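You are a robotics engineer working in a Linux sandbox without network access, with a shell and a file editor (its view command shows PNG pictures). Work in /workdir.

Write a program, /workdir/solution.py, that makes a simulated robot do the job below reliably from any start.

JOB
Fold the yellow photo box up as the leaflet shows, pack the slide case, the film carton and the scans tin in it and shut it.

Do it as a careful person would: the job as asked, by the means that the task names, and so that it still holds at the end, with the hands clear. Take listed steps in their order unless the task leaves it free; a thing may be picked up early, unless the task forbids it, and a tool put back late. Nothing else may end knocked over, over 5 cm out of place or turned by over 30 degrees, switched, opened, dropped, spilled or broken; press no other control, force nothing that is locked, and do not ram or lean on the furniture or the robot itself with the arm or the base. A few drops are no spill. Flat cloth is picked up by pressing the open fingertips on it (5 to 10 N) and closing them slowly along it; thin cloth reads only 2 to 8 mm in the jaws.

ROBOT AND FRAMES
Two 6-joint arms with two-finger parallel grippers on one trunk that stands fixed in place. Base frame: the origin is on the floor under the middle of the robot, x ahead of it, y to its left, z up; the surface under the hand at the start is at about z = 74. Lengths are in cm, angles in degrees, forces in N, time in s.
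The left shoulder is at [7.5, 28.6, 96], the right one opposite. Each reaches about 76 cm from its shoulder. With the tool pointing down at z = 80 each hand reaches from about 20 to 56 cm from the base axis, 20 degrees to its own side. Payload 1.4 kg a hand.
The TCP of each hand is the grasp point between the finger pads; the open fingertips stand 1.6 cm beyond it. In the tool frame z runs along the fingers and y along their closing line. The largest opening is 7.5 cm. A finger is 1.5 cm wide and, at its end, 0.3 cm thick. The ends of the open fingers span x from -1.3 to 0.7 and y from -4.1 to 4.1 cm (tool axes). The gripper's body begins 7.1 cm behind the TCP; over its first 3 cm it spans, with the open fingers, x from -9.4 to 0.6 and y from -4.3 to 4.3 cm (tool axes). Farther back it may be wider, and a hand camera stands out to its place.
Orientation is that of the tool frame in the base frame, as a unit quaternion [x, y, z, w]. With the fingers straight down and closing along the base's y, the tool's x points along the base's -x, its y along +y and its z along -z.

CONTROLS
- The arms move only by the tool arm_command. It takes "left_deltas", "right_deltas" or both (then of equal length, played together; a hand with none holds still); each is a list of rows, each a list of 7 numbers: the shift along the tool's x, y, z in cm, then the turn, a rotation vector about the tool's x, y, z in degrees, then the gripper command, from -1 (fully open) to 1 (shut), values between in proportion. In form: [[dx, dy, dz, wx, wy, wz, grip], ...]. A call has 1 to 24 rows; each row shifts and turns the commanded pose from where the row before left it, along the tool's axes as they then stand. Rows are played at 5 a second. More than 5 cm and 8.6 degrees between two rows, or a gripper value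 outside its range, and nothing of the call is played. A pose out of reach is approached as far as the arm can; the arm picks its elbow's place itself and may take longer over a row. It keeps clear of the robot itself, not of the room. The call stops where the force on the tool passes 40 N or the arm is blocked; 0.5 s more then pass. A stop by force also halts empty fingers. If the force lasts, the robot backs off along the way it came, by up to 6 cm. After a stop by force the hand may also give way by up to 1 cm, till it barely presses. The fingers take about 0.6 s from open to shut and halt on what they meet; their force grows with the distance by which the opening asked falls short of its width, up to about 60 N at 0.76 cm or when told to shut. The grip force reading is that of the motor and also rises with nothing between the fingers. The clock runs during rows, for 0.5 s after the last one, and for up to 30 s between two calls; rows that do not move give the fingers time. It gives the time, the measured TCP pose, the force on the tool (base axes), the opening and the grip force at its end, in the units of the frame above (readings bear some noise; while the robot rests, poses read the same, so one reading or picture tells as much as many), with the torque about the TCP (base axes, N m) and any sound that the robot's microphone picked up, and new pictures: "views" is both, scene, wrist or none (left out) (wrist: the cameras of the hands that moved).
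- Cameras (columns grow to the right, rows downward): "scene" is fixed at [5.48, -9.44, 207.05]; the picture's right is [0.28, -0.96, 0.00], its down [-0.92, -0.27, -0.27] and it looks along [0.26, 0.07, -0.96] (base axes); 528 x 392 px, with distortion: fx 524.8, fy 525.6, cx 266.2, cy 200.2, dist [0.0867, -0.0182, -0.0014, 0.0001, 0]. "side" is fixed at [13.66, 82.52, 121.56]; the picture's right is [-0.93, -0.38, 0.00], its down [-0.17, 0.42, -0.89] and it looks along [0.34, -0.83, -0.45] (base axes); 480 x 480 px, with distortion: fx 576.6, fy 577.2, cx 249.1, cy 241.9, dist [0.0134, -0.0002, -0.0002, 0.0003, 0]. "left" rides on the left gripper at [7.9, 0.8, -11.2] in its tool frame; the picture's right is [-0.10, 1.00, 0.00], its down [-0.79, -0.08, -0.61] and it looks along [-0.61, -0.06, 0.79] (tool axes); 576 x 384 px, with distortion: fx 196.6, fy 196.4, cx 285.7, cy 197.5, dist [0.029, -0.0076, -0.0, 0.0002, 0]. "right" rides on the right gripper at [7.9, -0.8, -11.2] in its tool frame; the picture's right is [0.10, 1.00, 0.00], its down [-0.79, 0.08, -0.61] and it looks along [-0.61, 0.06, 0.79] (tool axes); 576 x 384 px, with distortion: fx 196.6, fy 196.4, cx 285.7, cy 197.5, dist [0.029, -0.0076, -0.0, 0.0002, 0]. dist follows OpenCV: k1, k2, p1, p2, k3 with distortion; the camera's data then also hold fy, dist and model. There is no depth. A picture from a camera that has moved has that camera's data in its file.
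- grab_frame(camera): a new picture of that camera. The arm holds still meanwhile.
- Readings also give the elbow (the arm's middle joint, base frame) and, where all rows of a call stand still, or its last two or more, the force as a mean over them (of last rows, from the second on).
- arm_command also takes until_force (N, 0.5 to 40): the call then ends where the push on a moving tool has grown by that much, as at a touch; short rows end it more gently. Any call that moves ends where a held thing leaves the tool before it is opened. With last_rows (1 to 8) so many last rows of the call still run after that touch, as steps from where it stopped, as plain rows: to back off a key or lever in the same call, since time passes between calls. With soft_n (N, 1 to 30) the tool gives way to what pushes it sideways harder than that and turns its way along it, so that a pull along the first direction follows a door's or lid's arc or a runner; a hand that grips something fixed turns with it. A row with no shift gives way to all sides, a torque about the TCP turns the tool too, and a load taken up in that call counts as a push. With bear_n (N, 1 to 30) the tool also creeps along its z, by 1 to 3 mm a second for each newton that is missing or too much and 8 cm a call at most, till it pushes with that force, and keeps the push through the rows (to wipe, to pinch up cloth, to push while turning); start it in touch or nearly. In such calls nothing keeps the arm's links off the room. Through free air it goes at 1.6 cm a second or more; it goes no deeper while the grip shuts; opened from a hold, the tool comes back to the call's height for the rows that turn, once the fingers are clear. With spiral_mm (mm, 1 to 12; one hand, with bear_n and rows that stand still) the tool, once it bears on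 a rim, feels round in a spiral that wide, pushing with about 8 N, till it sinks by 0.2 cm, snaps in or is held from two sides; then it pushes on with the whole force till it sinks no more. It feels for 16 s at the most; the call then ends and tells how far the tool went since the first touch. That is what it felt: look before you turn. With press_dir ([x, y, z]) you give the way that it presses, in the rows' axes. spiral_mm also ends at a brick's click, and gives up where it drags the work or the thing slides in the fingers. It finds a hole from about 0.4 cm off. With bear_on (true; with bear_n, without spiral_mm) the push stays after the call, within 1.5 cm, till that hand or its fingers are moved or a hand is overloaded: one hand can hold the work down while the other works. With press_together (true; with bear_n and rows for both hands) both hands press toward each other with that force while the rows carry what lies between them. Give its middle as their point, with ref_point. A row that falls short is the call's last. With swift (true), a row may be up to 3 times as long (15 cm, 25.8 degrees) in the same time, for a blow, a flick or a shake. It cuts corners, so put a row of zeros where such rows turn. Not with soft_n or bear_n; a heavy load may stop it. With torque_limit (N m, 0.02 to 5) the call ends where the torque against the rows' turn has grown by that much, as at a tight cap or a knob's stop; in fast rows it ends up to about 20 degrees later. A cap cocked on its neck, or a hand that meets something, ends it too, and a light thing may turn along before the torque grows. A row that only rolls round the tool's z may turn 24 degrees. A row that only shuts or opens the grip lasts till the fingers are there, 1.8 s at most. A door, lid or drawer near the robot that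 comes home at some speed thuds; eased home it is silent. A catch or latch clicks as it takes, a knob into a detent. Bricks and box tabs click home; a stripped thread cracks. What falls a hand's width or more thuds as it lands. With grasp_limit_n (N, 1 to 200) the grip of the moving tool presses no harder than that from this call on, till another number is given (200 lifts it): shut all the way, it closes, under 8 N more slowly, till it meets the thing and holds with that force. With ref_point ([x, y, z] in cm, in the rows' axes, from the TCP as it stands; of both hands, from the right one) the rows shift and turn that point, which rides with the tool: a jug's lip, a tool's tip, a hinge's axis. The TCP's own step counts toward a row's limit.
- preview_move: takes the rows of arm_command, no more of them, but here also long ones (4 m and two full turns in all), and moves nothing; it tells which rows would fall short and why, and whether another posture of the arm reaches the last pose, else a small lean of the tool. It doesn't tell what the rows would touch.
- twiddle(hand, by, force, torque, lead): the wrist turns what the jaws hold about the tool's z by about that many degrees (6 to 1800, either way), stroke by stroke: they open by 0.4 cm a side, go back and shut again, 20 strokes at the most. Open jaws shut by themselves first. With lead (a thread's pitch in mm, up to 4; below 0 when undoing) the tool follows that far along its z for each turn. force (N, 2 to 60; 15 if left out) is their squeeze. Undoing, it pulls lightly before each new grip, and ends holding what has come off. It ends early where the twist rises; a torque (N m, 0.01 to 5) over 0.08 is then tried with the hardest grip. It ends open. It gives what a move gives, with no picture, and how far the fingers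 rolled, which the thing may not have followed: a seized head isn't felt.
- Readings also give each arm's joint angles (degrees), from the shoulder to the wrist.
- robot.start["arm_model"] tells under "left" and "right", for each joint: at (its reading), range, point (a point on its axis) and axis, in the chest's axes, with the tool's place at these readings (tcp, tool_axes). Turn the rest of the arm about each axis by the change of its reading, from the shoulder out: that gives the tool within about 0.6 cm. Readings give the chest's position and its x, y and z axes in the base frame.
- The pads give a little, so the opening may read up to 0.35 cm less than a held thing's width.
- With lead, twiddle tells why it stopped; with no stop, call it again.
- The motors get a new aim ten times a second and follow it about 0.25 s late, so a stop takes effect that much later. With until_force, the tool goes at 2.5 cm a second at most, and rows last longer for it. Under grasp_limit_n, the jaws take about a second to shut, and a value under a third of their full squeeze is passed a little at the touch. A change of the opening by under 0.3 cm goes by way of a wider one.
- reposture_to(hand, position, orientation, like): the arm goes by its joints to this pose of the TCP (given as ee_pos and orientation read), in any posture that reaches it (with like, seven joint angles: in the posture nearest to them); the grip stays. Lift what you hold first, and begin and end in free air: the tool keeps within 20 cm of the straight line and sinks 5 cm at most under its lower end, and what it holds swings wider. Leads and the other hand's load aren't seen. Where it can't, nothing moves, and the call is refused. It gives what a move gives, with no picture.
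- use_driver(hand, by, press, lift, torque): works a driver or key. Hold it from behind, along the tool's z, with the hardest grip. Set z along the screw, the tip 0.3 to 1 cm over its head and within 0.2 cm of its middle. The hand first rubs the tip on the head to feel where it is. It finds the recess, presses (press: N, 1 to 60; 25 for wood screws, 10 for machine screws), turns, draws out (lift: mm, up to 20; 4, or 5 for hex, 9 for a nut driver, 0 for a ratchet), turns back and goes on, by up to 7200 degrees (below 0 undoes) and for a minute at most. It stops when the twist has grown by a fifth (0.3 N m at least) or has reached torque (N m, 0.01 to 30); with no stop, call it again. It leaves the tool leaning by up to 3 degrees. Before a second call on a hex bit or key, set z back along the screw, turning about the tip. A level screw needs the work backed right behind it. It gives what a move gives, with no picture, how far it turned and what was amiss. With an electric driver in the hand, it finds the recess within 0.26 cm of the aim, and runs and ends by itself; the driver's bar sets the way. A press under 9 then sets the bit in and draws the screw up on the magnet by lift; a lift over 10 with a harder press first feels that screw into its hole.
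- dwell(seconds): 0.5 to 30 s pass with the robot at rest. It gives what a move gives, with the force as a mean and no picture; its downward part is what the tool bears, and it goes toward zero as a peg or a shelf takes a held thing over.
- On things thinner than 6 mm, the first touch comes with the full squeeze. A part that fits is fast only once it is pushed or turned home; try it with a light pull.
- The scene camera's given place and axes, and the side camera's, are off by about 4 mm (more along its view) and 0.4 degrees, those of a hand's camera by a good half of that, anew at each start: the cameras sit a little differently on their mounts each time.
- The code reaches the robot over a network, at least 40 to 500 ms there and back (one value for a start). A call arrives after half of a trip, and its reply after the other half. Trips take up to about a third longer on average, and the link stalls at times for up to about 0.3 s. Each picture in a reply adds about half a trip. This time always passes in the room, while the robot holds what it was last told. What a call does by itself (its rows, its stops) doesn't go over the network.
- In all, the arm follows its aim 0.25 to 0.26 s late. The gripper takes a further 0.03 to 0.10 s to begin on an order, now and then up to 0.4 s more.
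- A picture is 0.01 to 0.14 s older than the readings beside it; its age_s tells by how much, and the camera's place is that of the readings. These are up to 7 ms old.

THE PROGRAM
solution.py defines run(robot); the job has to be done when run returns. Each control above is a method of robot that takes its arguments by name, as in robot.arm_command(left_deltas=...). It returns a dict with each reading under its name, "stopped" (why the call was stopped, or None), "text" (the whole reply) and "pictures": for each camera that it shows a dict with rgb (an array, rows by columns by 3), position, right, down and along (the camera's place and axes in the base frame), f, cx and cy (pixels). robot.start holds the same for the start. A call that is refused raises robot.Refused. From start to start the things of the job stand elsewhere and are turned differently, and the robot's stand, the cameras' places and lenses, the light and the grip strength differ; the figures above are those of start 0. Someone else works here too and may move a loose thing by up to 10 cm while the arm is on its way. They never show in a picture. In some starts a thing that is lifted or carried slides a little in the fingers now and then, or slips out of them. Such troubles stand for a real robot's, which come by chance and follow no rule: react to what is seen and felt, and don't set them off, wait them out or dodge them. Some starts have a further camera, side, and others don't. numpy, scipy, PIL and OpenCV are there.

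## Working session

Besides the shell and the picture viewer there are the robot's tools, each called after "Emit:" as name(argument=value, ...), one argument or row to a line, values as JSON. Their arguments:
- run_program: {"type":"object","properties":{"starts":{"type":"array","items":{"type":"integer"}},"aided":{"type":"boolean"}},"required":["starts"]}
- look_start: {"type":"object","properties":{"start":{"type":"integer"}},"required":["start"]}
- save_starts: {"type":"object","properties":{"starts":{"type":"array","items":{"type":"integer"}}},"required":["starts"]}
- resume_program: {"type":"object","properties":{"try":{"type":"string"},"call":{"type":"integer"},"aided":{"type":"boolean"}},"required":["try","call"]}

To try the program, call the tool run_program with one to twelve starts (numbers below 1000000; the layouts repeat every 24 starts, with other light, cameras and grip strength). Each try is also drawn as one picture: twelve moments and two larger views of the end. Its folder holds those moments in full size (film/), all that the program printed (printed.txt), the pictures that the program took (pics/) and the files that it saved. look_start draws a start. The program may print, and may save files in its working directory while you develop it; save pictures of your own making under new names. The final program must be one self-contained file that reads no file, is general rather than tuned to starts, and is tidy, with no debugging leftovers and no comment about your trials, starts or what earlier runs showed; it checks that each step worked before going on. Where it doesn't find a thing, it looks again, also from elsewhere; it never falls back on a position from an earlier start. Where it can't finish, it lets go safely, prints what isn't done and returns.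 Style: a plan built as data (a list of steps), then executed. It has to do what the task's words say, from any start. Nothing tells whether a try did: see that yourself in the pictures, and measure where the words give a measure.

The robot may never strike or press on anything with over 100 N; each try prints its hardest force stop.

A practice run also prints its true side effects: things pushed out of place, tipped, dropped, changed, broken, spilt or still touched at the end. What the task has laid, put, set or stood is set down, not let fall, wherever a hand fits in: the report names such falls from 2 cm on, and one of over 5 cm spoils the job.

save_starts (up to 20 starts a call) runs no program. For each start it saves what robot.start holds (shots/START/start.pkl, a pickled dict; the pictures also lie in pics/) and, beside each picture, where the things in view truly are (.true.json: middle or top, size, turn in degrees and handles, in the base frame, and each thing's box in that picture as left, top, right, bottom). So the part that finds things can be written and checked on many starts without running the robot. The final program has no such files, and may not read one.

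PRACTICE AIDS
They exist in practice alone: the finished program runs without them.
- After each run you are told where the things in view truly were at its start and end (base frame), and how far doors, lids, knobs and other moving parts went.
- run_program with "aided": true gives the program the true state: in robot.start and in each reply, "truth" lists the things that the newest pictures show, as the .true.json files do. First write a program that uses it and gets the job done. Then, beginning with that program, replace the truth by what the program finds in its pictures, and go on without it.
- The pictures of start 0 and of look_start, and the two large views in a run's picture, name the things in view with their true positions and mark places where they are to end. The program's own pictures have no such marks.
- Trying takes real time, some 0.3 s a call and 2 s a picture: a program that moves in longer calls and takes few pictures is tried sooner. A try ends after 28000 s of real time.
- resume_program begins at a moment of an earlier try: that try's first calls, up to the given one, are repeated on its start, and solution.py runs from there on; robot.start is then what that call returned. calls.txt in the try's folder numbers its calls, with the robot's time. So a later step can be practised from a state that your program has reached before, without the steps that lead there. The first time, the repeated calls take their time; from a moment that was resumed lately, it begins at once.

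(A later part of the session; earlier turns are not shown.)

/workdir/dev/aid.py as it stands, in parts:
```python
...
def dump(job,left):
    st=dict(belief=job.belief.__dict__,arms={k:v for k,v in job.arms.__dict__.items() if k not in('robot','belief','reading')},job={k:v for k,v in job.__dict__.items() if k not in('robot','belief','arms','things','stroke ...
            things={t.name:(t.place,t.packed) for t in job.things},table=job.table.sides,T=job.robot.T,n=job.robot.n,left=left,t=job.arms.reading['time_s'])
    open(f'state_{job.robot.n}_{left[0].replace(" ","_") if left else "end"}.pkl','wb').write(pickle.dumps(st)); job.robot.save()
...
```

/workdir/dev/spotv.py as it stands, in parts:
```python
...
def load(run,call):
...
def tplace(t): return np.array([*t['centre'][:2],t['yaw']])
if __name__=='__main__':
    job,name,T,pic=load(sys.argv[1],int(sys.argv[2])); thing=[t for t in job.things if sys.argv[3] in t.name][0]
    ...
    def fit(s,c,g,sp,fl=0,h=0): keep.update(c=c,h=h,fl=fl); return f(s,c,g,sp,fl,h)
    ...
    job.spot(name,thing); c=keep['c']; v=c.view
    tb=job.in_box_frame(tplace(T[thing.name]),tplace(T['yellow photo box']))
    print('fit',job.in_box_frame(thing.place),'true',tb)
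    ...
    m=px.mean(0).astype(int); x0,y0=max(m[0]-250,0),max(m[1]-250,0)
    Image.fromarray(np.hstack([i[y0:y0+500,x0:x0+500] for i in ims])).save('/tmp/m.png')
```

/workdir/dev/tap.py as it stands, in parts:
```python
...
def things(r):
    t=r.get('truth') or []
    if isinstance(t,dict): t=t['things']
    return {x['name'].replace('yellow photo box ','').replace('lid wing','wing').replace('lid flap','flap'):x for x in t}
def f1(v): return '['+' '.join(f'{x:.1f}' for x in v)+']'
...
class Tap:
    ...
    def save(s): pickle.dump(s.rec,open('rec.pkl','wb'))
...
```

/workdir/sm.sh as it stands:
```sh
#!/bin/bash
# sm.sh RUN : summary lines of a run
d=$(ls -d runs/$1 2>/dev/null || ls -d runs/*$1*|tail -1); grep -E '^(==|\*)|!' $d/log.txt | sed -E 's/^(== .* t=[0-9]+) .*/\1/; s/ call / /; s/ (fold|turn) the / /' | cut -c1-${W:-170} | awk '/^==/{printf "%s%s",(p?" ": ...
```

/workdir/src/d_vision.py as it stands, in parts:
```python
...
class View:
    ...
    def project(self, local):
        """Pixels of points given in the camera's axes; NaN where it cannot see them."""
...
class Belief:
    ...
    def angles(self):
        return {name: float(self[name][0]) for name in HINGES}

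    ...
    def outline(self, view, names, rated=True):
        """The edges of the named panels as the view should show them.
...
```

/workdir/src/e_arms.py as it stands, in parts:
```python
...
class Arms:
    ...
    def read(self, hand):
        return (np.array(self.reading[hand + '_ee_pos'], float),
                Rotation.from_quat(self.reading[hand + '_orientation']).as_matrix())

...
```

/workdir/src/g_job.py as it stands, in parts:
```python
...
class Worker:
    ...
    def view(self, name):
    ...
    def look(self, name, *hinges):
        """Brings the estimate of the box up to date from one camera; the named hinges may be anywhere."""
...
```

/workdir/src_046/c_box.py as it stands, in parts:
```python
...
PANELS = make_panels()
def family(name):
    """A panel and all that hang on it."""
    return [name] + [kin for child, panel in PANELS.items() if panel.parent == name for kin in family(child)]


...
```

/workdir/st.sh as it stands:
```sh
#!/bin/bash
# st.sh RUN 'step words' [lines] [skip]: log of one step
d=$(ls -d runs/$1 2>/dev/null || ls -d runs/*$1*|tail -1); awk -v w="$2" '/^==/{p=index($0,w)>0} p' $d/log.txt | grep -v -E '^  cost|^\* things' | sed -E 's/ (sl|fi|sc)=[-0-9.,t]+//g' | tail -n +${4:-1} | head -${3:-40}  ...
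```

```bash
cd /workdir; sed -n '/^class Holds/,$p' src/f_plan.py
```

```text
class Holds:
    """Tool poses (box frame) that keep the box in place, and their costs.

    With them go the opening, the panels touched, any push that is not straight down, and the way off the card.
    """

    def __init__(self, spots, R, contact, costs, gap=0.0, touched=(), push=None, away=Z):
        self.p, self.R = spots - R @ contact, R
        self.costs, self.gap, self.touched, self.push, self.away = costs, gap, touched, push, np.array(away)

    def poses(self, box, which=slice(None)):
        return box[0] + apply(box[1], self.p[which]), box[1] @ self.R[which]


FRONT = family('front wall') + ['left front ear', 'right front ear']


def tip_holds(spots):
    """The shut fingertips press on one of the spots (x, y, cost)."""
    tilts = np.vstack([[0, 0], grid([14, 26, 36], np.arange(0, 360, 45))])
    options = grid(np.arange(len(spots)), np.arange(len(tilts)), np.arange(0, 360, 30)).astype(int)
    spot, (tilt, way) = spots[options[:, 0]], tilts[options[:, 1]].T
    R = turn(np.c_[cosd(way), sind(way), 0 * way], tilt) @ turn(Z, options[:, 2]) @ DOWN
    slant = np.degrees(np.arccos(unit(R @ (TCP + TIP * Z)) @ -Z))
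    costs, steep = spot[:, 2] + (slant / 22) ** 2 + (tilt / 35) ** 2, slant < 38
    return Holds(spot[steep] * [1, 1, 0] + CARD * Z, R[steep], TIP * Z, costs[steep])


def ear_holds():
    """The slanting edges of the open fingers press on both back ears."""
    tilts = np.array([28.0, 33, 38])
    return Holds(np.array([0, 7.7, 5.4]), turn(X, -tilts) @ turn(Z, 90) @ DOWN, np.array([-3.1, 0, -0.5]),
                 ((tilts - 35) / 8) ** 2, OPEN, ['left back ear', 'right back ear'])


def rim_holds():
    """The shut fingertips lean on the top of the front wall, the wrist well out."""
    x, tilt, lean, twist = grid([-4, 0, 4], [32, 38], [-20, -10, 0, 10, 20], [0, 90, 180]).T
    R = turn(X, tilt) @ turn(Y, lean) @ DOWN @ turn(Z, twist)
    spots = np.outer(x, X) + [0, -7.2, WALL + CARD] + R @ (0.9 * X) * (twist == 90)[:, None]
    return Holds(spots, R, TIP * Z, (lean / 20) ** 2 + (x / 6) ** 2 + (twist != 90) / 2, 0.0, FRONT, [0, 4.5, -15])


def foremost(R):
    """The corner of the shut fingertips that lies farthest toward the lid, in the box's axes from the tips' middle."""
    corners = grid([-1.1, 0.6], [-0.3, 0.3], 0) @ R.T
    return corners[corners[:, 1].argmax()]


def stop_holds():
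    """The shut fingertips stand against the outside of the front wall, below the way of the flap."""
    tilt, twist = grid([33, 40, 47], [0, 30, 50, 70]).T
    R = turn(X, tilt) @ DOWN @ turn(Z, twist)
    spots = np.array([[0, -7.8, 4.6] - foremost(each) for each in R])
    return Holds(spots, R, TIP * Z, ((tilt - 37) / 12) ** 2 + ((twist - 60) / 60) ** 2, 0.0, FRONT, [0, 0.8, 0], [0, -0.75, 0.65])


class Stroke:
    """The work of one hand about a panel's hinge, while the other may take one of some holds.

    A way is (along, out, up, roll, gap, finger): the place of the inner or outer fingertip, or of
    the point between them, from the hinge; how far the wrist leans in over the hinge; the opening.
    A seventh number leans the hand along the hinge.
    A stance is (shift along the hinge, lean along it, extra roll, turn of the tool about its own z).
    Later lists angles that the card will take during the stroke; alone lists ways that follow when the other hand has let go.
    """

    def __init__(self, hinge, ways, stances, touched, holds=None, later=(), hands=HANDS, alone=()):
        panel = PANELS[hinge]
        self.origin, self.axes = panel.hinge * [1, 1, 0], np.column_stack([panel.axis, panel.out, Z])
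        self.ways, self.stances, self.touched = np.array(ways, float), stances, touched
        self.holds, self.later, self.hands, self.alone = holds, later, hands, alone
        self.costs = ((stances[:, :3] / [5, 22, 14]) ** 2).sum(1)
        self.costs -= self.costs.min()
        self.hand = self.stance = None
        self.press = np.array([18.0, 21.0])

    def poses(self, box, ways, stance=None):
        """Tool positions, orientations and the fingertip's places in the room."""
        shift, lean, roll, twist = np.moveaxis((self.stance if stance is None else stance)[..., None], -2, 0)
        ways = np.atleast_2d(ways)
        R = self.axes @ turn(X, ways[:, 3] + roll) @ turn(Y, lean + ways[:, 6:].sum(1)) @ DOWN
        tips = self.origin + (ways[:, :3] + shift[..., None] * X) @ self.axes.T
        p = tips - apply(R @ turn(Z, (twist + 90) % 180 - 90), TIP * Z + (ways[:, 4] * ways[:, 5] / 2)[:, None] * Y)
        return box[0] + apply(box[1], p), box[1] @ (R @ turn(Z, twist)), box[0] + apply(box[1], tips)

    def way_of(self, box, pose, gap, finger):
        """The way that the tool is at."""
        axes, R = box[1] @ self.axes, pose[1] @ turn(Z, -self.stance[3])
        tip = pose[0] + R @ turn(Z, (self.stance[3] + 90) % 180 - 90) @ [0, gap * finger / 2, TIP]
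        tip = (tip - box[0] - box[1] @ self.origin) @ axes - self.stance[0] * X
        closing = R[:, 1] @ axes
        return np.array([*tip, heading(closing[1:]) - self.stance[2], gap, finger])

    def adopt(self, box, hand, R):
        """Takes the orientation that a hand already has as the stance."""
        roll, lean, twist = Rotation.from_matrix((box[1] @ self.axes).T @ R @ DOWN).as_euler('XYZ', degrees=True)
        self.hand, self.stance = hand, np.array([0, lean, roll, -twist])

    def feet(self):
        """The points of the box frame that need the table under them."""
        low = self.ways[(self.ways[:, 2] < 0.5) & (self.ways[:, 3] < 5)]
        outer = low[:, :3] + np.outer(low[:, 4] + 0.7, Y)
        return np.vstack([0.85 * PANELS['base'].corners, 12 * Y, self.origin + outer @ self.axes.T])

    def stance_costs(self, box):
        """The cost of each stance; where ways follow alone, the right hand has to reach those too."""
        if not len(self.alone):
            return self.costs
        return self.costs + strain(joints_for('right', *self.poses(box, self.alone, self.stances)[:2])[1].min(-1))

    def rough_costs(self, places):
        """How hard the stroke is with the box at each of many places, by the joints' limits and the trunk alone."""
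        box, plain = frame(places[:, None, None]), self.stances[:, 0] == abs(self.stances[:, 0]).min()
        p, R, _ = self.poses(box, self.ways[np.unique(np.linspace(0, len(self.ways) - 1, 4).round().astype(int))], self.stances[plain])
        bulk = p[..., None, :] + np.array([[8.6, 0, -12.1], [-8.6, 0, -9], [-4.4, 0, -18]]) @ transposed(R)
        best, by_trunk = np.full(len(places), np.inf), ((bulk[..., 0] < 21) & (bulk[..., 2] < 91)).any(-1)
        for hand in self.hands:
            cost = (strain(np.where(by_trunk, 0, joints_for(hand, p, R)[1]).min(2)) + self.stance_costs(box)[..., plain]).min(1)
            if self.holds and self.holds.touched:
                margin = joints_for(OTHER[hand], *self.holds.poses(box))[1][:, 0]
                cost += (strain(margin) + self.holds.costs).min(1)
            best = np.minimum(best, cost)
        return best


# ---------------------------------------------------------------- the ways of the fingers
def polar(radius, angle, outside=0.0):
    """(out, up) of a point on a panel folded to this angle, or so far outside its middle plane."""
    return np.array([radius * cosd(angle) + outside * sind(angle), CARD / 2 + radius * sind(angle) - outside * cosd(angle)])


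def pinch_ways(width, angle, roll, most=135):
    """The inner fingertip bears on the card inside the crease; the outer pad takes the panel's edge up.

    Gives the ways from the open set-down to the full roll, the panel's angle at the end, and the
    opening that keeps it from being folded farther than most.
    """
    foot = np.clip(width * cosd(angle) + 0.8 - OPEN, max(-0.8 - angle / 13, -3.2), -0.8)
    level = min(angle / 6 - 4, 0)
    rolls = np.linspace(level, roll, 5)
    rise = (width * sind(angle - level) + foot * sind(level) - foot * sind(rolls)) / width
    ahead = np.interp(np.degrees(np.arcsin(np.clip(rise, -1, 1))), [0, 32, 50], [0, 32, 90])
    gaps = np.r_[min(width * cosd(angle) + 1.2 - foot, OPEN), width * cosd(ahead) - foot * cosd(rolls)]
    shut = max(width * cosd(most - 45) - foot * cosd(45), 0.5)
    ways = [[0, foot, CARD, r, max(gap, shut), INNER] for r, gap in zip([level, *rolls], gaps)]
    return np.array(ways), min(roll + ahead[-1], most), shut


def sprung_back(angle):
    """Where a crease comes to rest after it was folded this far."""
    return max(0.58 * angle - 8, 0.4 * angle)


def fold_stroke(name, enough):
    first, last = (pinch_ways(span(name), angle, 45)[0] for angle in (0, min(enough, 50)))
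    ways = np.vstack([first[0] + [0, 0, 7, 0, 0, 0], first[[0, 3, 5]], last[[0, 3, 5]]])
    return Stroke(name, ways, grid([-1.5, 0, 1.5], LEANS, [0], [0, 180]), family(name))


def tuck_stroke(name, upright=82):
    """The outer pad takes the ear round by its far end, nearly onto the side wall, and lets it back."""
    side = PANELS[name].parent
    end = PANELS[name].out @ PANELS[side].axis
    path = [(4.9, 1.2, 1.5), (4.8, 3.0, 1.5), (4.0, 4.1, 1.6), (2.2, 4.4, 1.8), (0.3, 4.3, 1.8), (-1.7, 3.8, 1.9),
            (-3.2, 2.4, 2.1), (-3.6, 0.6, 2.3), (-2.8, 3.0, 2.4), (0.4, 4.2, 3.0), (1.4, 4.2, 7)]
    ways = ([[end * 12.2, polar(5.2, upright)[0] + 3.0, height, -6, 6.5, OUTER] for height in (7.5, 1.5)] +
            [[end * (7.33 + beyond), *polar(height, upright, -inward), -6, 4.5, OUTER] for beyond, inward, height in path])
    spots = np.c_[grid([-4.5, 0, 4.5], [2, 5, 10]), np.tile([0, 0, 0.8], 3)] * [1, -PANELS[name].out[1], 1]
    return Stroke(side, ways, grid([0], [-14, 0, 14], [-6, 0], 90 - 90 * end + np.arange(-30, 31, 15)), [name, side], tip_holds(spots))


def nudge_stroke(side):
    """The outer pad nudges a side wall upright."""
    ways = [[0, out, up, -4, 5.5, OUTER] for out, up in ((3.7, 8), (3.7, 3.9), (-0.1, 3.9), (2, 4.2), (2, 8))]
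    spots = np.c_[grid([-4.5, 0, 4.5], [-4, 0, 4, 10]), np.tile([0, 0, 0, 0.5], 3)]
    return Stroke(side, ways, grid([-3, 0, 3], LEANS, [-8, 0], [0, 180]), family(side), tip_holds(spots))


def front_ways(states):
    """The inner fingertip hooks the inner wall near its edge and takes the three front panels through states.

    A state gives their angles, the fingertip's distance from the inner wall's crease, the roll and the opening.
    Gives the ways and the pushes that the creases need along them.
    """
    ways, pushes = [], []
    for wall, top, inner, touch, roll, gap in states:
        angle = wall + top + inner
        edge = polar(5.32, wall) + polar(0.67, wall + top) + polar(5.09, angle) - 2 * polar(0, 0)
        lying = max(angle, 105 + roll)
        ways.append([0, *(edge + polar(touch - 5.09, lying, np.interp(angle, [130, 200], [0.45, 0.15])) - polar(0, 0)), roll, gap, INNER])
        pushes.append([0, -2.5 * sind(lying), 2.5 * min(cosd(lying), 0)])
    return np.array(ways), np.array(pushes)


RAISING = [(0, 1, 21, 3.6, -42, 0), (2, 5, 32, 3.6, -42, 0), (8, 9, 40, 3.6, -42, 0), (21, 11, 43, 3.6, -42, 0),
           (45, 11, 44, 3.6, -40, 0), (68, 11, 44, 3.6, -35, 0), (82, 12, 46, 3.6, -30, 0)]
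ROLLING = [(48, 2, 24, 3.4, -35, 6), (68, 9, 38, 3.5, -32, 6), (86, 12, 46, 3.6, -26, 6), (90, 17, 66, 3.6, -17, 6),
           (90, 22, 92, 3.6, -8, 5.4)]
DRAGGING = np.array([[0, out, up, roll, gap, INNER]
                     for out, up, roll, gap in ((-3.5, 4.2, -5, 4.2), (-3.5, 3.1, 0, 3.7), (-3.0, 2.2, 0, 3.2), (-2.2, 1.7, 0, 2.4))])
RESUMING = np.array([[0, out, up, roll, gap, OUTER] for out, up, roll, gap in (
    (7, 6, -35, OPEN), (4.5, 2.6, -35, OPEN), (2.4, 2.8, -35, OPEN), (0.2, 3.3, -33, OPEN), (0.3, 3.6, -18, 5.8))])
# With the front wall in the jaws the hand leans along it, until the gripper's rail bears on the wall top.
TAMPING = np.array([[0, -0.33, up, 0, 0.9, MIDDLE, lean] for up, lean in ((1.7, 0), (1.7, -21), (1.6, -25))])
RAIL = np.array([-12.2, 0, 3.9])    # from the fingertips
FRONT_STANCES = grid([-1.5, 0, 1.5], LEANS, [-8, 0, 8], [0, 180])


def raise_stroke():
    before = [[0, 13.0, height, -42, 0, INNER] for height in (6, 0.8)]
    spots = np.c_[grid([-4.5, 0, 4.5], [0, 4]), [0.4, 0.6, 0, 0.2, 0.4, 0.6]]
    return Stroke('front wall', np.vstack([before, front_ways(RAISING)[0]]), FRONT_STANCES, family('front wall'), tip_holds(spots))


def roll_stroke():
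    ways = front_ways(ROLLING)[0]
    before = ways[0] + [[0, 2.5, 3, 0, 0, 0], [0, 2, 0, 0, 0, 0]]
    ways = np.pad(np.vstack([before, ways, DRAGGING[0]]), [(0, 0), (0, 1)])
    return Stroke('front wall', ways, grid([5.3], [0], [0], [180]), FRONT, ear_holds(), hands=['right'], alone=TAMPING[[0, 2]])


def lock_stroke():
    return Stroke('front wall', [[0, -0.5, up, 0, 0, MIDDLE] for up in (8, 6.4, 5.6)], grid([0], [-9, 0, 9], [-8, 0], [0, 180]), PANELS)


def lid_point(wall, lid, along, outside):
    """(out, up) from the back wall's hinge of a point so far along the lid."""
    return polar(WALL, wall) + polar(along, wall + lid, outside) - polar(0, 0)


LIFTING = [(0, 0, -33), (22, 1, -10), (44, 2, 12), (64, 3, 27), (80, 5, 30), (93, 6, 31)]


def lift_stroke():
    """The jaws hold the left wing while the back wall and the lid go through states (wall, lid, roll)."""
    ways = np.array([[-7.9, *(lid_point(wall, lid, 6.8, -3.0) + TIP * np.array([sind(roll), -cosd(roll)])), roll, 3.5, MIDDLE]
                     for wall, lid, roll in LIFTING])
    later = [{'back wall': wall, 'lid': lid} for wall, lid, _ in LIFTING[3:]]
    return Stroke('back wall', np.vstack([ways[0] + [0, 3.5, 5.5, 0, 0, 0], ways]), grid([0], [0], [-6, 0, 6], [87]),
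                  family('back wall'), rim_holds(), later)


def lid_ways(states, reach=None):
    """The shut fingertips push the lid from behind through states (wall, lid); gives the ways and the pushes.

    With a reach they go straight down, so far ahead of the back wall.
    """
    ways = [[0, *(lid_point(wall, lid, (reach + 0.45) / sind(lid) if reach else 5.5, CARD / 2) + [0.4, -0.3]), -38, 0, MIDDLE] for wall, lid in states]
    pushes = [[0, -(1.5 + lid / 30) * sind(wall + lid) - 1.5 * (lid < 45), (1.5 + lid / 30) * cosd(wall + lid)] for wall, lid in states]
    return np.array(ways), np.array(pushes)


SHUTTING = [(50, 5), (70, 15), (88, 27), (90, 40), (90, 50), (90, 58), (90, 65)]


def shut_stroke(wall=37, lid=0):
    edge = lid_point(wall, lid, 14.25, 0)
    behind = [[0, *(edge + polar(along, 52, 3)), -38, 0, MIDDLE] for along in (4, -6)]
    later = [{'back wall': wall, 'lid': lid} for wall, lid in SHUTTING[2::2]]
    return Stroke('back wall', np.vstack([behind, lid_ways([*SHUTTING[::3], (90, 90)])[0]]),
                  grid([-1.5, 0, 1.5], [-16, -8, 0, 8, 16], [-5, 0, 5], [270]), family('back wall'), stop_holds(), later)


def press_stroke():
    way = lid_ways([(90, 90)])[0][0]
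    return Stroke('back wall', [way + [0, 0, 6, 0, 0, 0], way], grid([0], [-16, 0, 16], [5, 20, 38], [270]), PANELS)


def pack_stroke():
    """The right hand reaches down into each quarter of the box."""
    ways = [[x, y - 7.65, up, 0, 5, MIDDLE] for x, y, up in ((-3.3, -2.5, 1), (3.3, 2.5, 1), (3.3, 2.5, 8))]
    return Stroke('back wall', ways, grid([0], [-20, -10, 0, 10], [-20, -10, 0, 10], [0, 90, 180, 270]), PANELS, hands=['right'])


def carry_stroke(side, angle):
    """The jaws take a raised side wall."""
    out, up = polar(3.0, angle)
    ways = [[0, out, height, np.clip(angle - 90, -8, 0), 4.5, MIDDLE] for height in (7.5, up)]
    return Stroke(side, ways, grid([-4, 0, 4], LEANS, [-8, 0, 8], [0, 180]), family(side))


def grasps(thing):
    """Tool poses in the thing's frame that hold it between the pads, how far each would turn it on shutting, and costs."""
    askew = [0] if thing.round else np.array([-1, 0, 1]) * (OPEN - thing.size[1]) * 7
    yaw, skew, tilt = grid(np.arange(0, 360, 30 if thing.round else 180), askew, np.arange(-48, 49, 8)).T
    R = turn(Z, yaw) @ turn(Y, tilt) @ DOWN
    lowest = np.minimum(R @ [0.7, 0, TIP], R @ [-1.3, 0, TIP])[:, 2]
    p = np.c_[(R @ [0.3, 0, -1.0])[:, :2], max(thing.size[2] - 2.1, 0.5) - lowest]
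    return p, R, skew, (tilt / 28) ** 2 + 2.0 * (skew != 0)
```

```bash
cd /workdir; W=130 ./sm.sh 048_start33 | grep -v '^\* spot'; W=130 ./sm.sh 048_start46 | grep -v '^\* spot'
```

```text
* things sl[33.3 -19.6 45.0]e[-0.4 -0.6 0.0] fi[52.2 -31.9 -1.4]e[0.1 -0.4 0.6] sc[42.9 -30.4 0.0]e[-0.0 -0.5 87.0]
* box [42.7 5.8 -11.1] leaflet [61.3 22.3 -4.4] edge [22, 22, 22] 2s
== left side up 7 t=3 == right side up 36 t=67
61 r a-0.0 I[-3.5 0.3] O[-0.7 3.3] r47 F[1 1 6] g4.1 !stopped in row 12 (right hand): the arm was blocked; the commanded pose is n
== lift the edge of the inner wall 75 t=138
* things sl[34.0 -19.0 45.0]e[0.3 -0.0 0.0] fi[52.8 -31.4 -1.4]e[0.7 0.1 0.6] sc[43.4 -29.8 0.0]e[0.5 0.1 87.0]
* aside slide case right [32.0 -32.0 0.0] 4.8 tilt 0 skew 0
* RECOVER Failed('the box was not seen')
* things sl[31.3 -32.6 2.8]e[0.2 -0.2 2.8] fi[52.7 -31.4 -1.4]e[0.6 0.1 0.6] sc[43.4 -29.8 0.0]e[0.5 0.1 87.0]
== left back ear in 118 t=202
* RECOVER Failed('the left back ear does not stay in')
* things sl[31.8 -32.8 2.8]e[0.7 -0.4 2.8] fi[53.1 -31.6 -1.4]e[1.0 -0.1 0.6] sc[43.8 -30.0 0.0]e[0.9 -0.1 87.0]
== right back ear in 148 t=256 == left front ear in 161 t=278
* things sl[31.7 -32.8 2.8]e[0.6 -0.4 2.8] fi[53.0 -31.5 -1.4]e[0.9 -0.0 0.6] sc[43.7 -30.0 0.0]e[0.8 -0.1 87.0]
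* place [38 4 0] 28s
* RECOVER Failed('the box was not seen')
* things sl[31.7 -32.8 2.8]e[0.6 -0.4 2.8] fi[53.0 -31.5 -1.4]e[0.9 -0.0 0.6] sc[43.7 -30.0 0.0]e[0.8 -0.1 87.0]
* things sl[31.7 -32.8 2.8]e[0.6 -0.4 2.8] fi[53.0 -31.5 -1.4]e[0.9 -0.0 0.6] sc[43.7 -30.0 0.0]e[0.8 -0.1 87.0]
* place [38 4 0] 26s
* RECOVER Failed('the box was not seen')
* things sl[31.7 -32.8 2.8]e[0.6 -0.4 2.8] fi[53.0 -31.6 -1.4]e[0.9 -0.1 0.6] sc[43.8 -30.0 0.0]e[0.9 -0.1 87.0]
* things sl[31.7 -32.8 2.8]e[0.6 -0.4 2.8] fi[53.0 -31.5 -1.4]e[0.9 -0.0 0.6] sc[43.7 -30.0 0.0]e[0.8 -0.1 87.0]
* place [38 4 0] 24s
* RECOVER Failed('the box was not seen')
* things sl[31.7 -32.8 2.8]e[0.6 -0.4 2.8] fi[53.1 -31.6 -1.4]e[1.0 -0.1 0.6] sc[43.8 -30.0 0.0]e[0.9 -0.1 87.0]
== END 185 t=390
Stopped: the box is out of reach. Not done: turn the left front ear in; turn the right front ear in; fold the front wall up; set the left side upright; set the right side upright; roll the inner wall 
* things sl[50.0 23.6 -63.3]e[-0.1 -0.4 -0.3] fi[57.9 -2.6 -94.2]e[-0.0 -0.6 -0.2] sc[35.2 -7.7 0.0]e[-0.3 -0.6 -84.0]
* box [26.3 20.4 32.6] leaflet [32.0 44.7 41.8] edge [42, 17, 13] 3s
== right side up 7 t=4 == left side up 48 t=93
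* things sl[50.2 24.0 -63.3]e[0.1 -0.0 -0.3] fi[58.1 -2.3 -94.2]e[0.2 -0.3 -0.2] sc[35.5 -7.4 0.0]e[-0.0 -0.3 -84.0]
* place [37 6 30] 70s
* aside film carton right [48.0 -20.0 -90.0] 4.8 tilt 48 skew 0
* aside scans tin left [54.0 10.0 30.0] 4.8 tilt 8 skew 0
* carried [36.9 6.2 32.2]
* RECOVER Failed('the left side does not stay up')
* things sl[43.2 24.3 -52.0]e[-0.1 -0.3 -1.0] fi[48.4 -20.1 -90.0]e[-0.5 -0.7 -1.0] sc[54.1 10.4 0.0]e[-0.3 -0.6 65.0]
== lift the edge of the inner wall 191 t=382 == left back ear in 221 t=428
* things sl[44.0 25.1 -53.4]e[-0.1 -0.3 -0.4] fi[48.4 -20.1 -90.0]e[-0.5 -0.7 -1.0] sc[54.7 11.0 0.0]e[-0.4 -0.7 64.0]
* place [34 0 5] 17s
* aside slide case left [58.0 -12.0 -30.0] 7.3 tilt 48 skew 0
* RECOVER Failed('the slide case has moved')
* things sl[44.0 25.1 -54.8]e[-0.1 -0.3 -1.8] fi[48.4 -20.0 -90.0]e[-0.5 -0.6 -1.0] sc[54.8 11.1 0.0]e[-0.3 -0.6 64.0]
* things sl[44.1 25.1 -53.4]e[-0.0 -0.3 -0.4] fi[48.4 -20.0 -90.0]e[-0.5 -0.6 -1.0] sc[54.8 11.2 0.0]e[-0.3 -0.5 64.0]
* place [34 0 5] 13s
* aside slide case left [58.0 -12.0 -30.0] 7.3 tilt 48 skew 0
* RECOVER Failed('the slide case has moved')
* things sl[44.1 25.0 -54.8]e[0.0 -0.4 -1.8] fi[48.5 -20.1 -90.0]e[-0.4 -0.7 -1.0] sc[54.9 11.0 0.0]e[-0.2 -0.7 64.0]
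* things sl[44.1 25.0 -54.8]e[0.0 -0.4 -1.8] fi[48.5 -20.1 -90.0]e[-0.4 -0.7 -1.0] sc[54.9 11.0 0.0]e[-0.2 -0.7 64.0]
* place [40 -6 5] 11s
* aside slide case left [58.0 22.0 0.0] 7.3 tilt 16 skew 0
* drag [-9.0 0.1 0.0]
* things sl[57.0 22.2 -1.4]e[0.2 -0.5 -1.4] fi[38.8 -20.5 -92.8]e[-0.6 -0.8 -2.8] sc[54.9 11.0 0.0]e[-0.2 0.0 64.0]
* drag [-8.9 1.1 0.0]
269 r [-27.0 -17.2 3.6] F[2 -1 -1] g0.0 !heard: thud fi=1.1,-78.9,1.9,108
* RECOVER Failed('the film carton was not found')
== END 287 t=590
Stopped: the box was not seen. Not done: turn the left back ear in; turn the right back ear in; turn the left front ear in; turn the right front ear in; fold the front wall up; set the left side uprig
```

```bash
cd /workdir; W=170 ./st.sh 048_start33 'edge of the inner' 22 1; echo ...; W=170 ./st.sh 048_start33 'left back ear' 16 1; echo ...;  W=170 ./st.sh 048_start33 'left front ear' 12; sed -n '215,311p' src/d_vision.py
```

```text
== lift the edge of the inner wall call 75 t=138 LS=83 RS=81 LFE=-4 LBE=-4
* aside slide case right [32.0 -32.0 0.0] 4.8 tilt 0 skew 0
79 r [-0.2 -23.4 5.4] F[1 0 1] g7.5 
* spot sl[34.6 -18.5 45.0]e[0.9 0.5 0.0] fi[52.8 -31.4 -1.4]e[0.7 0.1 0.6] sc[43.4 -29.8 0.0]e[0.5 0.1 87.0]
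81 r [0.2 -22.6 2.9] F[-2 -2 2] g7.5 
82 r [0.4 -22.7 2.9] F[-1 -0 0] g7.5 
83 r [0.3 -22.9 3.0] F[-1 -0 -1] g7.5 
84 r [0.3 -22.8 0.5] F[-1 -0 1] g7.5 
85 r [0.3 -22.8 0.3] F[-1 -1 1] g5.5
86 r [1.1 -36.4 5.2] F[3 1 -0] g5.5
87 r [1.3 -36.3 4.5] F[-1 -1 0] g5.5
88 r [1.3 -36.3 0.2] F[-1 -0 4] g5.5
89 r [1.3 -36.3 0.2] F[-1 -1 -1] g6.5
90 r [1.1 -36.4 5.3] F[0 -0 -1] g6.5 
* spot sl[31.9 -32.0 0.0]e[0.8 0.4 0.0] fi[52.8 -31.4 -1.4]e[0.7 0.1 0.6] sc[43.4 -29.8 0.0]e[0.5 0.1 87.0]
  stance left [  1.5  18.    0.  180. ] 
94 l a0.2 I[-0.8 7.2] O[6.3 6.7] r-4 F[-3 3 0] g7.1 
* RECOVER Failed('the box was not seen')
96 l [-1.8 -16.3 6.8] F[2 -3 -0] g7.5 
97 l [-1.2 -16.9 15.2] F[-5 5 -1] g7.5 
99 look scene moved [0.3 3.7 0.1] err [0.3 0.3 -0.5] 432 LS:115>114(83) RS:115>115(81) RFE:-8>-5(-1) 
  stance left [  1.5  18.    0.  180. ] 
...
== turn the left back ear in call 118 t=202 LS=83 RS=81 LFE=-4 LBE=-4 IW=22
121 r [-0.0 -10.0 7.3] F[-1 -3 -0] g0.0 
122 r [-0.1 -10.2 0.4] F[-1 -2 2] g0.0 
123 r [-0.2 -10.2 0.2] F[-2 -3 17] g0.0 
  stance left [ 0.  0.  0. 30.] right
125 l a9.0 I[-4.6 8.2] O[1.0 7.6] r-6 F[0 -0 1] g6.5 
126 look left moved [-1.5 0.8 3.8] err [0.1 0.6 0.7] 141 LS:114>114(83) RS:113>113(81) 
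127 l a9.0 I[-4.3 2.1] O[1.4 1.6] r-5 F[0 1 4] g6.5 LS=79 LBE=0
128 l a1.4 I[-5.6 2.3] O[-1.7 1.9] r-6 F[0 -3 -3] g4.5 LS=68 LBE=155
129 l a6.5 I[-10.4 5.2] O[-6.5 4.8] r-6 F[-0 -3 -1] g4.5 LS=71 LBE=84
130 look left moved [1.1 -0.5 2.6] err [1.2 0.1 3.3] 112 LS:111>113(71) LBE:85>57(84) RS:113>111(81) 
* RECOVER Failed('the left back ear does not stay in')
131 r [-0.3 -9.8 8.3] F[1 0 -1] g0.0 
132 l [-1.2 8.0 4.7] F[2 -0 -1] g6.5 
133 l [-0.7 8.1 12.5] F[0 0 -1] g6.5 
136 look scene moved [-0.4 -0.0 -3.4] err [0.8 0.1 -0.1] 443 LS:113>111(71) LBE:57>57(84) RS:111>111(81) 
...
== turn the left front ear in call 161 t=278 LS=72 RS=69 LFE=-4 LBE=89 RBE=86 IW=22
162 r [0.9 -9.8 8.5] F[1 -0 -1] g0.0 B=40.3,7.0,-15
* place [38 4 0] 28s
  stance left [  0.   0.   0. 180.] 
167 l a0.1 I[-2.9 7.6] O[1.6 7.6] r0 F[1 2 1] g4.5 
* RECOVER Failed('the box was not seen')
170 look scene moved [0.8 -0.4 0.5] err [1.2 -0.2 2.3] 395 LS:106>106(72) LBE:74>74(89) RS:90>93(69) 
* place [38 4 0] 26s
  stance left [  0.   0.   0. 180.] 
174 l a0.1 I[-2.9 7.5] O[1.6 7.6] r0 F[1 4 -0] g4.5 
* RECOVER Failed('the box was not seen')
177 look scene moved [0.0 -0.0 -0.0] err [1.3 -0.2 2.2] 404 LS:106>105(72) LBE:74>75(89) RS:93>94(69) 

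    def match(self, view, names):
        prior, stiffness, cov = self.x.copy(), np.linalg.inv(self.cov), self.cov
        for widest in (30, 22, 14, 9, 6, 4, 3):
            local, across, backed, rates, owner = self.outline(view, names)
            if len(local) < 30:
                break
            reach = np.clip(3 * np.sqrt(((rates @ self.cov) * rates).sum(1)), 3, widest)
            offset, found = find_edges(view, local, across, backed, reach, widest)
            step = np.zeros(len(prior))
            for scale in (2, 1, 0.5, 0.5):
                miss = offset - rates @ step
                weight = found / (1 + (miss / (scale * reach)) ** 2) ** 2 / (0.8 * reach) ** 2
                information = stiffness + rates.T @ (rates * weight[:, None])
                step = np.linalg.solve(information, rates.T @ (weight * offset) + stiffness @ (prior - self.x))
            self.x += step
            cov = np.linalg.inv(information)
        else:
            good = found & (abs(miss) < 2)
            share = good[~backed].sum() / max((~backed).sum(), 40)
            self.seen = {name: (int(good[owner == name].sum()), int((owner == name).sum())) for name in PANELS}
            if share > 0.5:
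                self.cov = cov
                return share
        self.x = prior
        return 0.0


def find_edges(view, local, across, backed, reach, widest):
    """For each expected edge point: how many pixels outward it truly lies, and whether it was found."""
    steps = np.arange(-widest - 3, widest + 3.1, 0.5)
    line = local[:, None] + across[:, None] * steps[:, None]
    yellow, tint, light = (view.sample(image, line) for image in (view.yellow, view.tint, view.light))
    windows = np.lib.stride_tricks.sliding_window_view(np.stack([yellow, tint, light]), 13, axis=-1)
    inner, outer = windows[..., :6].mean(-1), windows[..., 7:].mean(-1)
    shade = np.minimum(abs(inner[2] - outer[2]) / (inner[2] + outer[2] + 10) * 12, 1.2) * np.minimum(inner[0], outer[0])
    score = np.nan_to_num(np.where(backed[:, None], shade, inner[0] - outer[0]))
    away = abs(steps[6:-6]) / reach[:, None]
    best = np.where(away > 1, -1, score - 0.2 * away).argmax(1)
    rows = np.arange(len(best))
    profile = np.nan_to_num(np.where(backed[:, None], windows[2][rows, best], windows[1][rows, best]))
    drop = profile[:, :1] - profile[:, -1:]
    inside = np.clip((profile - profile[:, -1:]) / np.where(abs(drop) < 1, 1, drop), 0, 1)
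    return steps[best] + 0.5 * (inside.sum(1) - 0.5), score[rows, best] > 0.45


def best_place(score, middle, span, step):
    """The place (x, y, yaw) with the highest score, which is a function of many poses."""
    for _ in range(3):
        xs, ys, yaws = (m + np.arange(-s, s + 1e-6, d) for m, s, d in zip(middle, span, step))
        places = grid(yaws, xs, ys)[:, [1, 2, 0]]
        scores = np.concatenate([score(*frame(part)) for part in np.split(places, len(yaws))])
        middle, span, step = places[scores.argmax()], np.array(step), np.array(step) / 3
    return middle


def gathered(view, image, p, R, points):
    """The sum of an image over some points, for each of their poses."""
    return np.nan_to_num(view.sample(image, view.local(p[:, None] + points @ transposed(R)))).sum(1)


def find_box(view, angles, middle, span):
    """Rough place of the box, folded to these angles."""
    card, around = card_points(panel_poses(angles), 'face'), grid(np.arange(-18, 19, 2.0), np.arange(-23, 36, 2.0), 0)
    apart = cKDTree(card[:, :2]).query(around[:, :2])[0]
    ring, image = around[(apart > 1.2) & (apart < 3.5)], (2 * view.yellow - 1) * view.clear
    return best_place(lambda p, R: gathered(view, image, p, R, card[::9]) - gathered(view, image, p, R, ring), middle, span, (2.5, 2.5, 8))


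def leaflet_face(across, up):
    """Points on the leaflet's face, from the middle of its foot."""
    across, up = np.broadcast_arrays(across, up)
    return np.stack([14.4 * up, across, 26.5 * up], -1).reshape(-1, 3)


def find_leaflet(views, table, box):
    """The place of the bright leaflet on the table near the box, which has to be hidden in the views."""
    across, up = np.linspace(-20, 20, 15), np.linspace(0.03, 0.96, 10)
    face, foot = leaflet_face(across[:, None], up), leaflet_face(across, 0)
    ring = np.vstack([foot - 1.2 * X, foot - 2.5 * X, foot - 4 * X, leaflet_face(22.2, up), leaflet_face(-22.2, up)])
    images = {}
    for view in views:
        if (view.yellow > 0.9).sum() > 500:
            bright = cv2.morphologyEx(view.rgb[..., 1], cv2.MORPH_CLOSE, np.ones((7, 7)))
            bright /= np.percentile(view.rgb[view.yellow > 0.9, 1], 60)
            images[view] = np.clip((bright - 0.85) / 0.15, -1, 1) * view.clear

    def score(p, R):
        total = -20 * (np.maximum(table.outside(p[:, None] + foot @ transposed(R)).max(1) - 8, 0) + np.maximum(norm(p - box) - 40, 0))
        for view, image in images.items():
            facing = np.maximum((unit(view.eye - p - R @ face.mean(0)) * (R @ [-0.88, 0, 0.48])).sum(1), 0.1)
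            total += facing * gathered(view, image, p, R, face) - gathered(view, np.maximum(image, 0), p, R, ring)
        return total

    return best_place(score, (57, 18, 0), (30, 36, 56), (3, 3, 8))
```

```bash
cd /workdir; grep -E 'look|^==' runs/048_start33/log.txt | head -14 | cut -c1-150; ls runs/048_start33/pics/*.png | head -16 | xargs -n1 basename | tr '\n' ' '
```

```text
6 look scene moved [-0.2 0.1 -0.8] err [-0.3 -0.5 -0.4] 397 B=42.8,5.9,-11 sl=33.7,-19.0,75.1,-135 fi=52.1,-31.5,75.9,178 sc=42.9,-29.9,74.9,93
== fold the left side up call 7 t=3
10 look right moved [0.4 0.6 -0.4] err [0.3 0.5 -0.5] 210 
16 look right moved [-0.3 0.3 -0.8] err [0.6 0.5 -0.2] 183 LS:15>9(8) 
22 look right moved [-0.7 -0.2 0.1] err [0.7 0.6 -0.1] 183 LS:32>22(25) 
28 look right moved [-0.1 0.1 0.2] err [0.6 0.6 0.1] 191 LS:49>70(68) 
35 look right moved [0.6 0.2 -0.3] err [-0.0 0.9 -1.2] 247 LS:70>118(84) LFE:-7>-3(-4) 
== fold the right side up call 36 t=67 LS=84 LFE=-4 LBE=-4
39 look right moved [0.4 0.0 0.8] err [0.3 0.9 -0.4] 151 LS:118>117(84) 
47 look right moved [-1.4 -5.6 0.5] err [-1.1 -4.7 0.1] 148 LS:117>116(84) RS:15>13(8) 
54 look right moved [0.1 0.8 -1.4] err [0.3 -4.0 0.8] 142 LS:116>115(84) RS:34>46(24) 
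64 look right moved [-0.8 0.7 -2.4] err [0.5 -4.0 0.4] 120 LS:115>115(83) RS:70>65(50) RFE:-7>-5(1) RBE:-7>-7(0) 
74 look right moved [-0.6 0.8 -1.0] err [-0.0 -3.4 -0.6] 192 LS:115>115(83) RS:70>115(81) RFE:-7>-8(-1) 
== lift the edge of the inner wall call 75 t=138 LS=83 RS=81 LFE=-4 LBE=-4
000_left.png 000_right.png 000_scene.png 000_side.png 001_left.png 002_right.png 005_scene.png 006_scene.png 007_scene.png 010_right.png 018_right.png 026_right.png 033_right.png 042_right.png 047_right.png 057_right.png 
```

```bash
cd /workdir; cat > dev/lookv.py <<'E'
# lookv.py RUN CALL... : re-does a look; overlays prior (blue), fit (red) and truth angles (cyan, at fitted place)
import sys; sys.path.insert(0,'dev')
from spotv import *
def redo(run,call):
    job,name,T,pic=load(run,call); import os
    f=f'runs/{run}/prior_{call}.pkl'; hs=pickle.load(open(f,'rb'))[1] if os.path.exists(f) else ()
    return job,name,T,pic,hs
def tangles(T): return {n.replace('yellow photo box ','').replace('lid wing','wing').replace('lid flap','flap'):x['now'] for n,x in T.items() if 'now' in x}
def draw(job,v,im,col,s):
    B=job.belief; local=B.outline(v,list(PANELS),False)[0]
    for x,y in np.nan_to_num(v.project(local))*s+(s-1)/2: cv2.circle(im,(int(x),int(y)),1,col,-1)
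if __name__=='__main__':
    ims=[]; s=1.4
    for call in sys.argv[2:]:
        job,name,T,pic,hs=redo(sys.argv[1],int(call)); B=job.belief; im=cv2.resize(pic['rgb'],None,fx=s,fy=s)
        v=job.view(name); draw(job,v,im,(0,0,255),s)
        try: job.look(name,*hs)
        except Failed as e: print(e)
        draw(job,v,im,(255,0,0),s); ta=tangles(T)
        print(call,hs,B['box']-tplace(T['yellow photo box']),{n:(round(a),round(ta[n])) for n,a in B.angles().items() if abs(a-ta.get(n,a))>4},B.seen)
        ims.append(cv2.resize(im,(int(576*s),int(384*s))))
    Image.fromarray(np.hstack(ims)).save('/tmp/m.png')
E
python3 dev/lookv.py 048_start33 35 47
```

```text
35 ('left side',) [-0.   0.9 -1.2] {'left side': (118, 84)} {'base': (36, 39), 'front wall': (9, 10), 'wall top': (0, 0), 'inner wall': (0, 0), 'back wall': (5, 7), 'lid': (2, 14), 'flap': (27, 27), 'left side': (36, 78), 'left wing': (46, 47), 'left front ear': (9, 21), 'left back ear': (21, 34), 'right side': (20, 20), 'right wing': (12, 15), 'right front ear': (0, 0), 'right back ear': (24, 24)}
47 ('right side',) [-1.1 -4.7  0.1] {'left side': (116, 84), 'right side': (13, 8)} {'base': (1, 1), 'front wall': (0, 0), 'wall top': (0, 0), 'inner wall': (0, 0), 'back wall': (5, 18), 'lid': (8, 41), 'flap': (17, 21), 'left side': (14, 14), 'left wing': (11, 32), 'left front ear': (0, 0), 'left back ear': (12, 24), 'right side': (34, 34), 'right wing': (27, 46), 'right front ear': (0, 0), 'right back ear': (19, 26)}
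```

View /tmp/m.png

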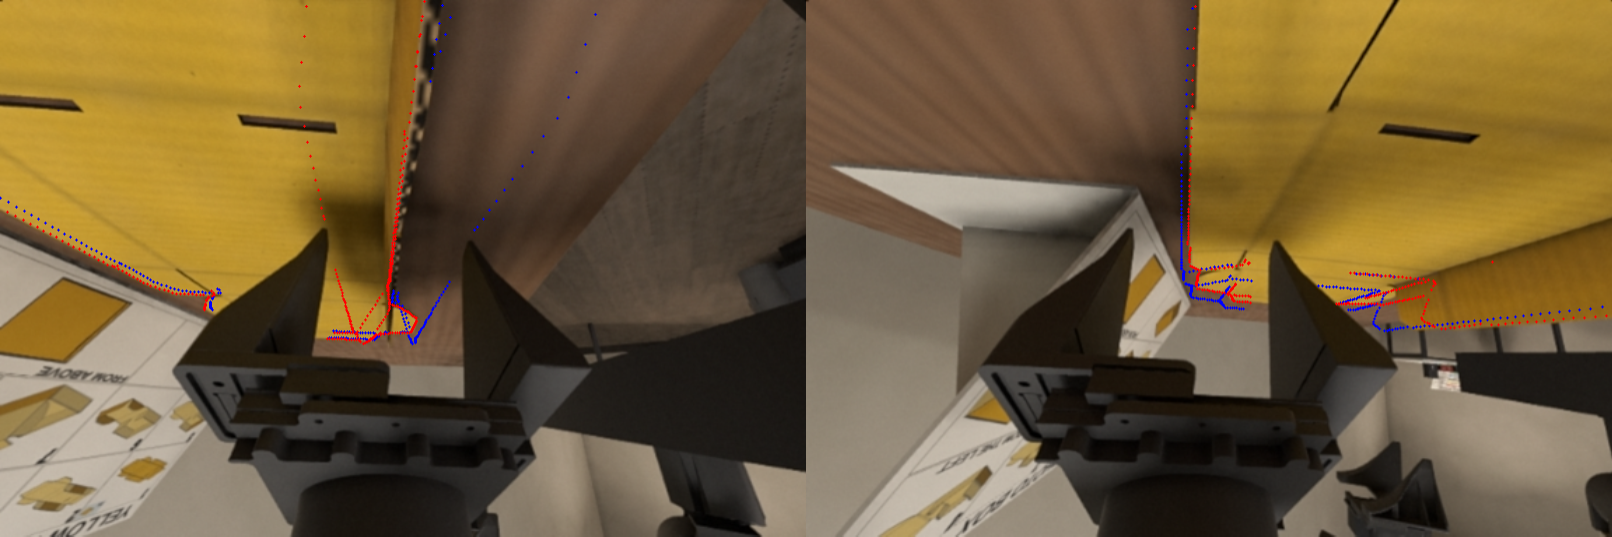

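```bash
cd /workdir; cat > dev/reg.py <<'E'
# reg.py TAG runs... : re-does all recorded looks with the current source; prints error statistics
import sys,os; os.environ['OMP_NUM_THREADS']='1'; os.environ['OPENBLAS_NUM_THREADS']='1'; sys.path.insert(0,'dev')
import spotv,functools
from lookv import *
from multiprocessing import Pool
_pl=pickle.load
_cache={}
def cached(f):
    n=f.name
    if n.endswith('rec.pkl'):
        if n not in _cache: _cache.clear(); _cache[n]=_pl(f)
        return _cache[n]
    return _pl(f)
pickle.load=cached
if os.environ.get('PATCH'): exec(open(os.environ['PATCH']).read(),spotv.__dict__)
def one(a):
    run,call=a
    try: job,name,T,pic,hs=redo(run,call)
    except Exception as e: return None
    B=job.belief; ta=tangles(T); a0=B.angles(); b0=B['box'].copy()
    if 'yellow photo box' not in T or any(abs(a0[n]-ta.get(n,a0[n]))>18 for n in a0 if n not in hs and not any(n in family(h) for h in hs)): return None
    v=job.view(name); sh=B.fit(v,hs); a=B.angles()
    return run,call,name,hs,sh,{n:a[n]-ta[n] for n in a if n in ta},{n:ta[n] for n in hs if n in ta},B['box']-b0,B['box']-tplace(T['yellow photo box'])
if __name__=='__main__':
    jobs=[(r,int(f.split('_')[-1][:-4])) for r in sys.argv[2:] for f in sorted(glob.glob(f'runs/{r}/prior_*.pkl'))]
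    with Pool(2) as p: R=[r for r in p.map(one,jobs,20) if r]
    pickle.dump(R,open(f'/tmp/reg_{sys.argv[1]}.pkl','wb'))
    print(len(R),'looks; failed',[(r[0][-2:],r[1]) for r in R if not r[4]],'mean share %.3f'%np.mean([r[4] for r in R if r[4]]),'low',sum(0<r[4]<.7 for r in R))
    for kind in ('side','ear','inner','front wall','wing','flap','back wall'):
        E=np.array([(r[5][h],r[6][h]) for r in R if r[4] for h in r[6] if kind in h]).reshape(-1,2)
        for lo,hi in ((-20,60),(60,200)):
            e=E[(E[:,1]>=lo)&(E[:,1]<hi),0]
            if len(e): print(f'{kind:10s} {lo:4d} n={len(e):3d} mean {np.median(e):5.1f} mad {np.median(abs(e-np.median(e))):4.1f} rms {np.sqrt((e**2).mean()):4.1f} worst',np.sort(e)[[0,-1]].round())
E
time python3 dev/reg.py a $(cd runs; ls -d 046_* 048_*)
```

```text
674 looks; failed [('12', 289), ('27', 551), ('27', 554), ('29', 580), ('32', 523), ('32', 526)] mean share 0.886 low 31
side        -20 n= 73 mean   0.9 mad  1.9 rms  4.8 worst [-9. 16.]
side         60 n= 49 mean   2.7 mad  1.6 rms  8.0 worst [-6. 33.]
ear         -20 n=  1 mean  -6.2 mad  0.0 rms  6.2 worst [-6. -6.]
ear          60 n= 39 mean   2.1 mad  2.4 rms  3.9 worst [-4. 10.]
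inner       -20 n= 27 mean   0.3 mad  1.2 rms  3.5 worst [-14.   7.]
front wall  -20 n= 12 mean   1.5 mad  1.8 rms  2.6 worst [-3.  5.]
wing        -20 n= 34 mean   2.0 mad  1.2 rms  4.7 worst [-2. 22.]
wing         60 n= 37 mean   2.9 mad  1.6 rms  5.7 worst [-11.  11.]
flap        -20 n= 28 mean  -0.6 mad  1.4 rms  4.3 worst [-14.   2.]
back wall   -20 n=  8 mean  -0.6 mad  0.5 rms  1.8 worst [-2.  3.]
real	2m31.064s
user	4m52.135s
sys	0m0.868s
```

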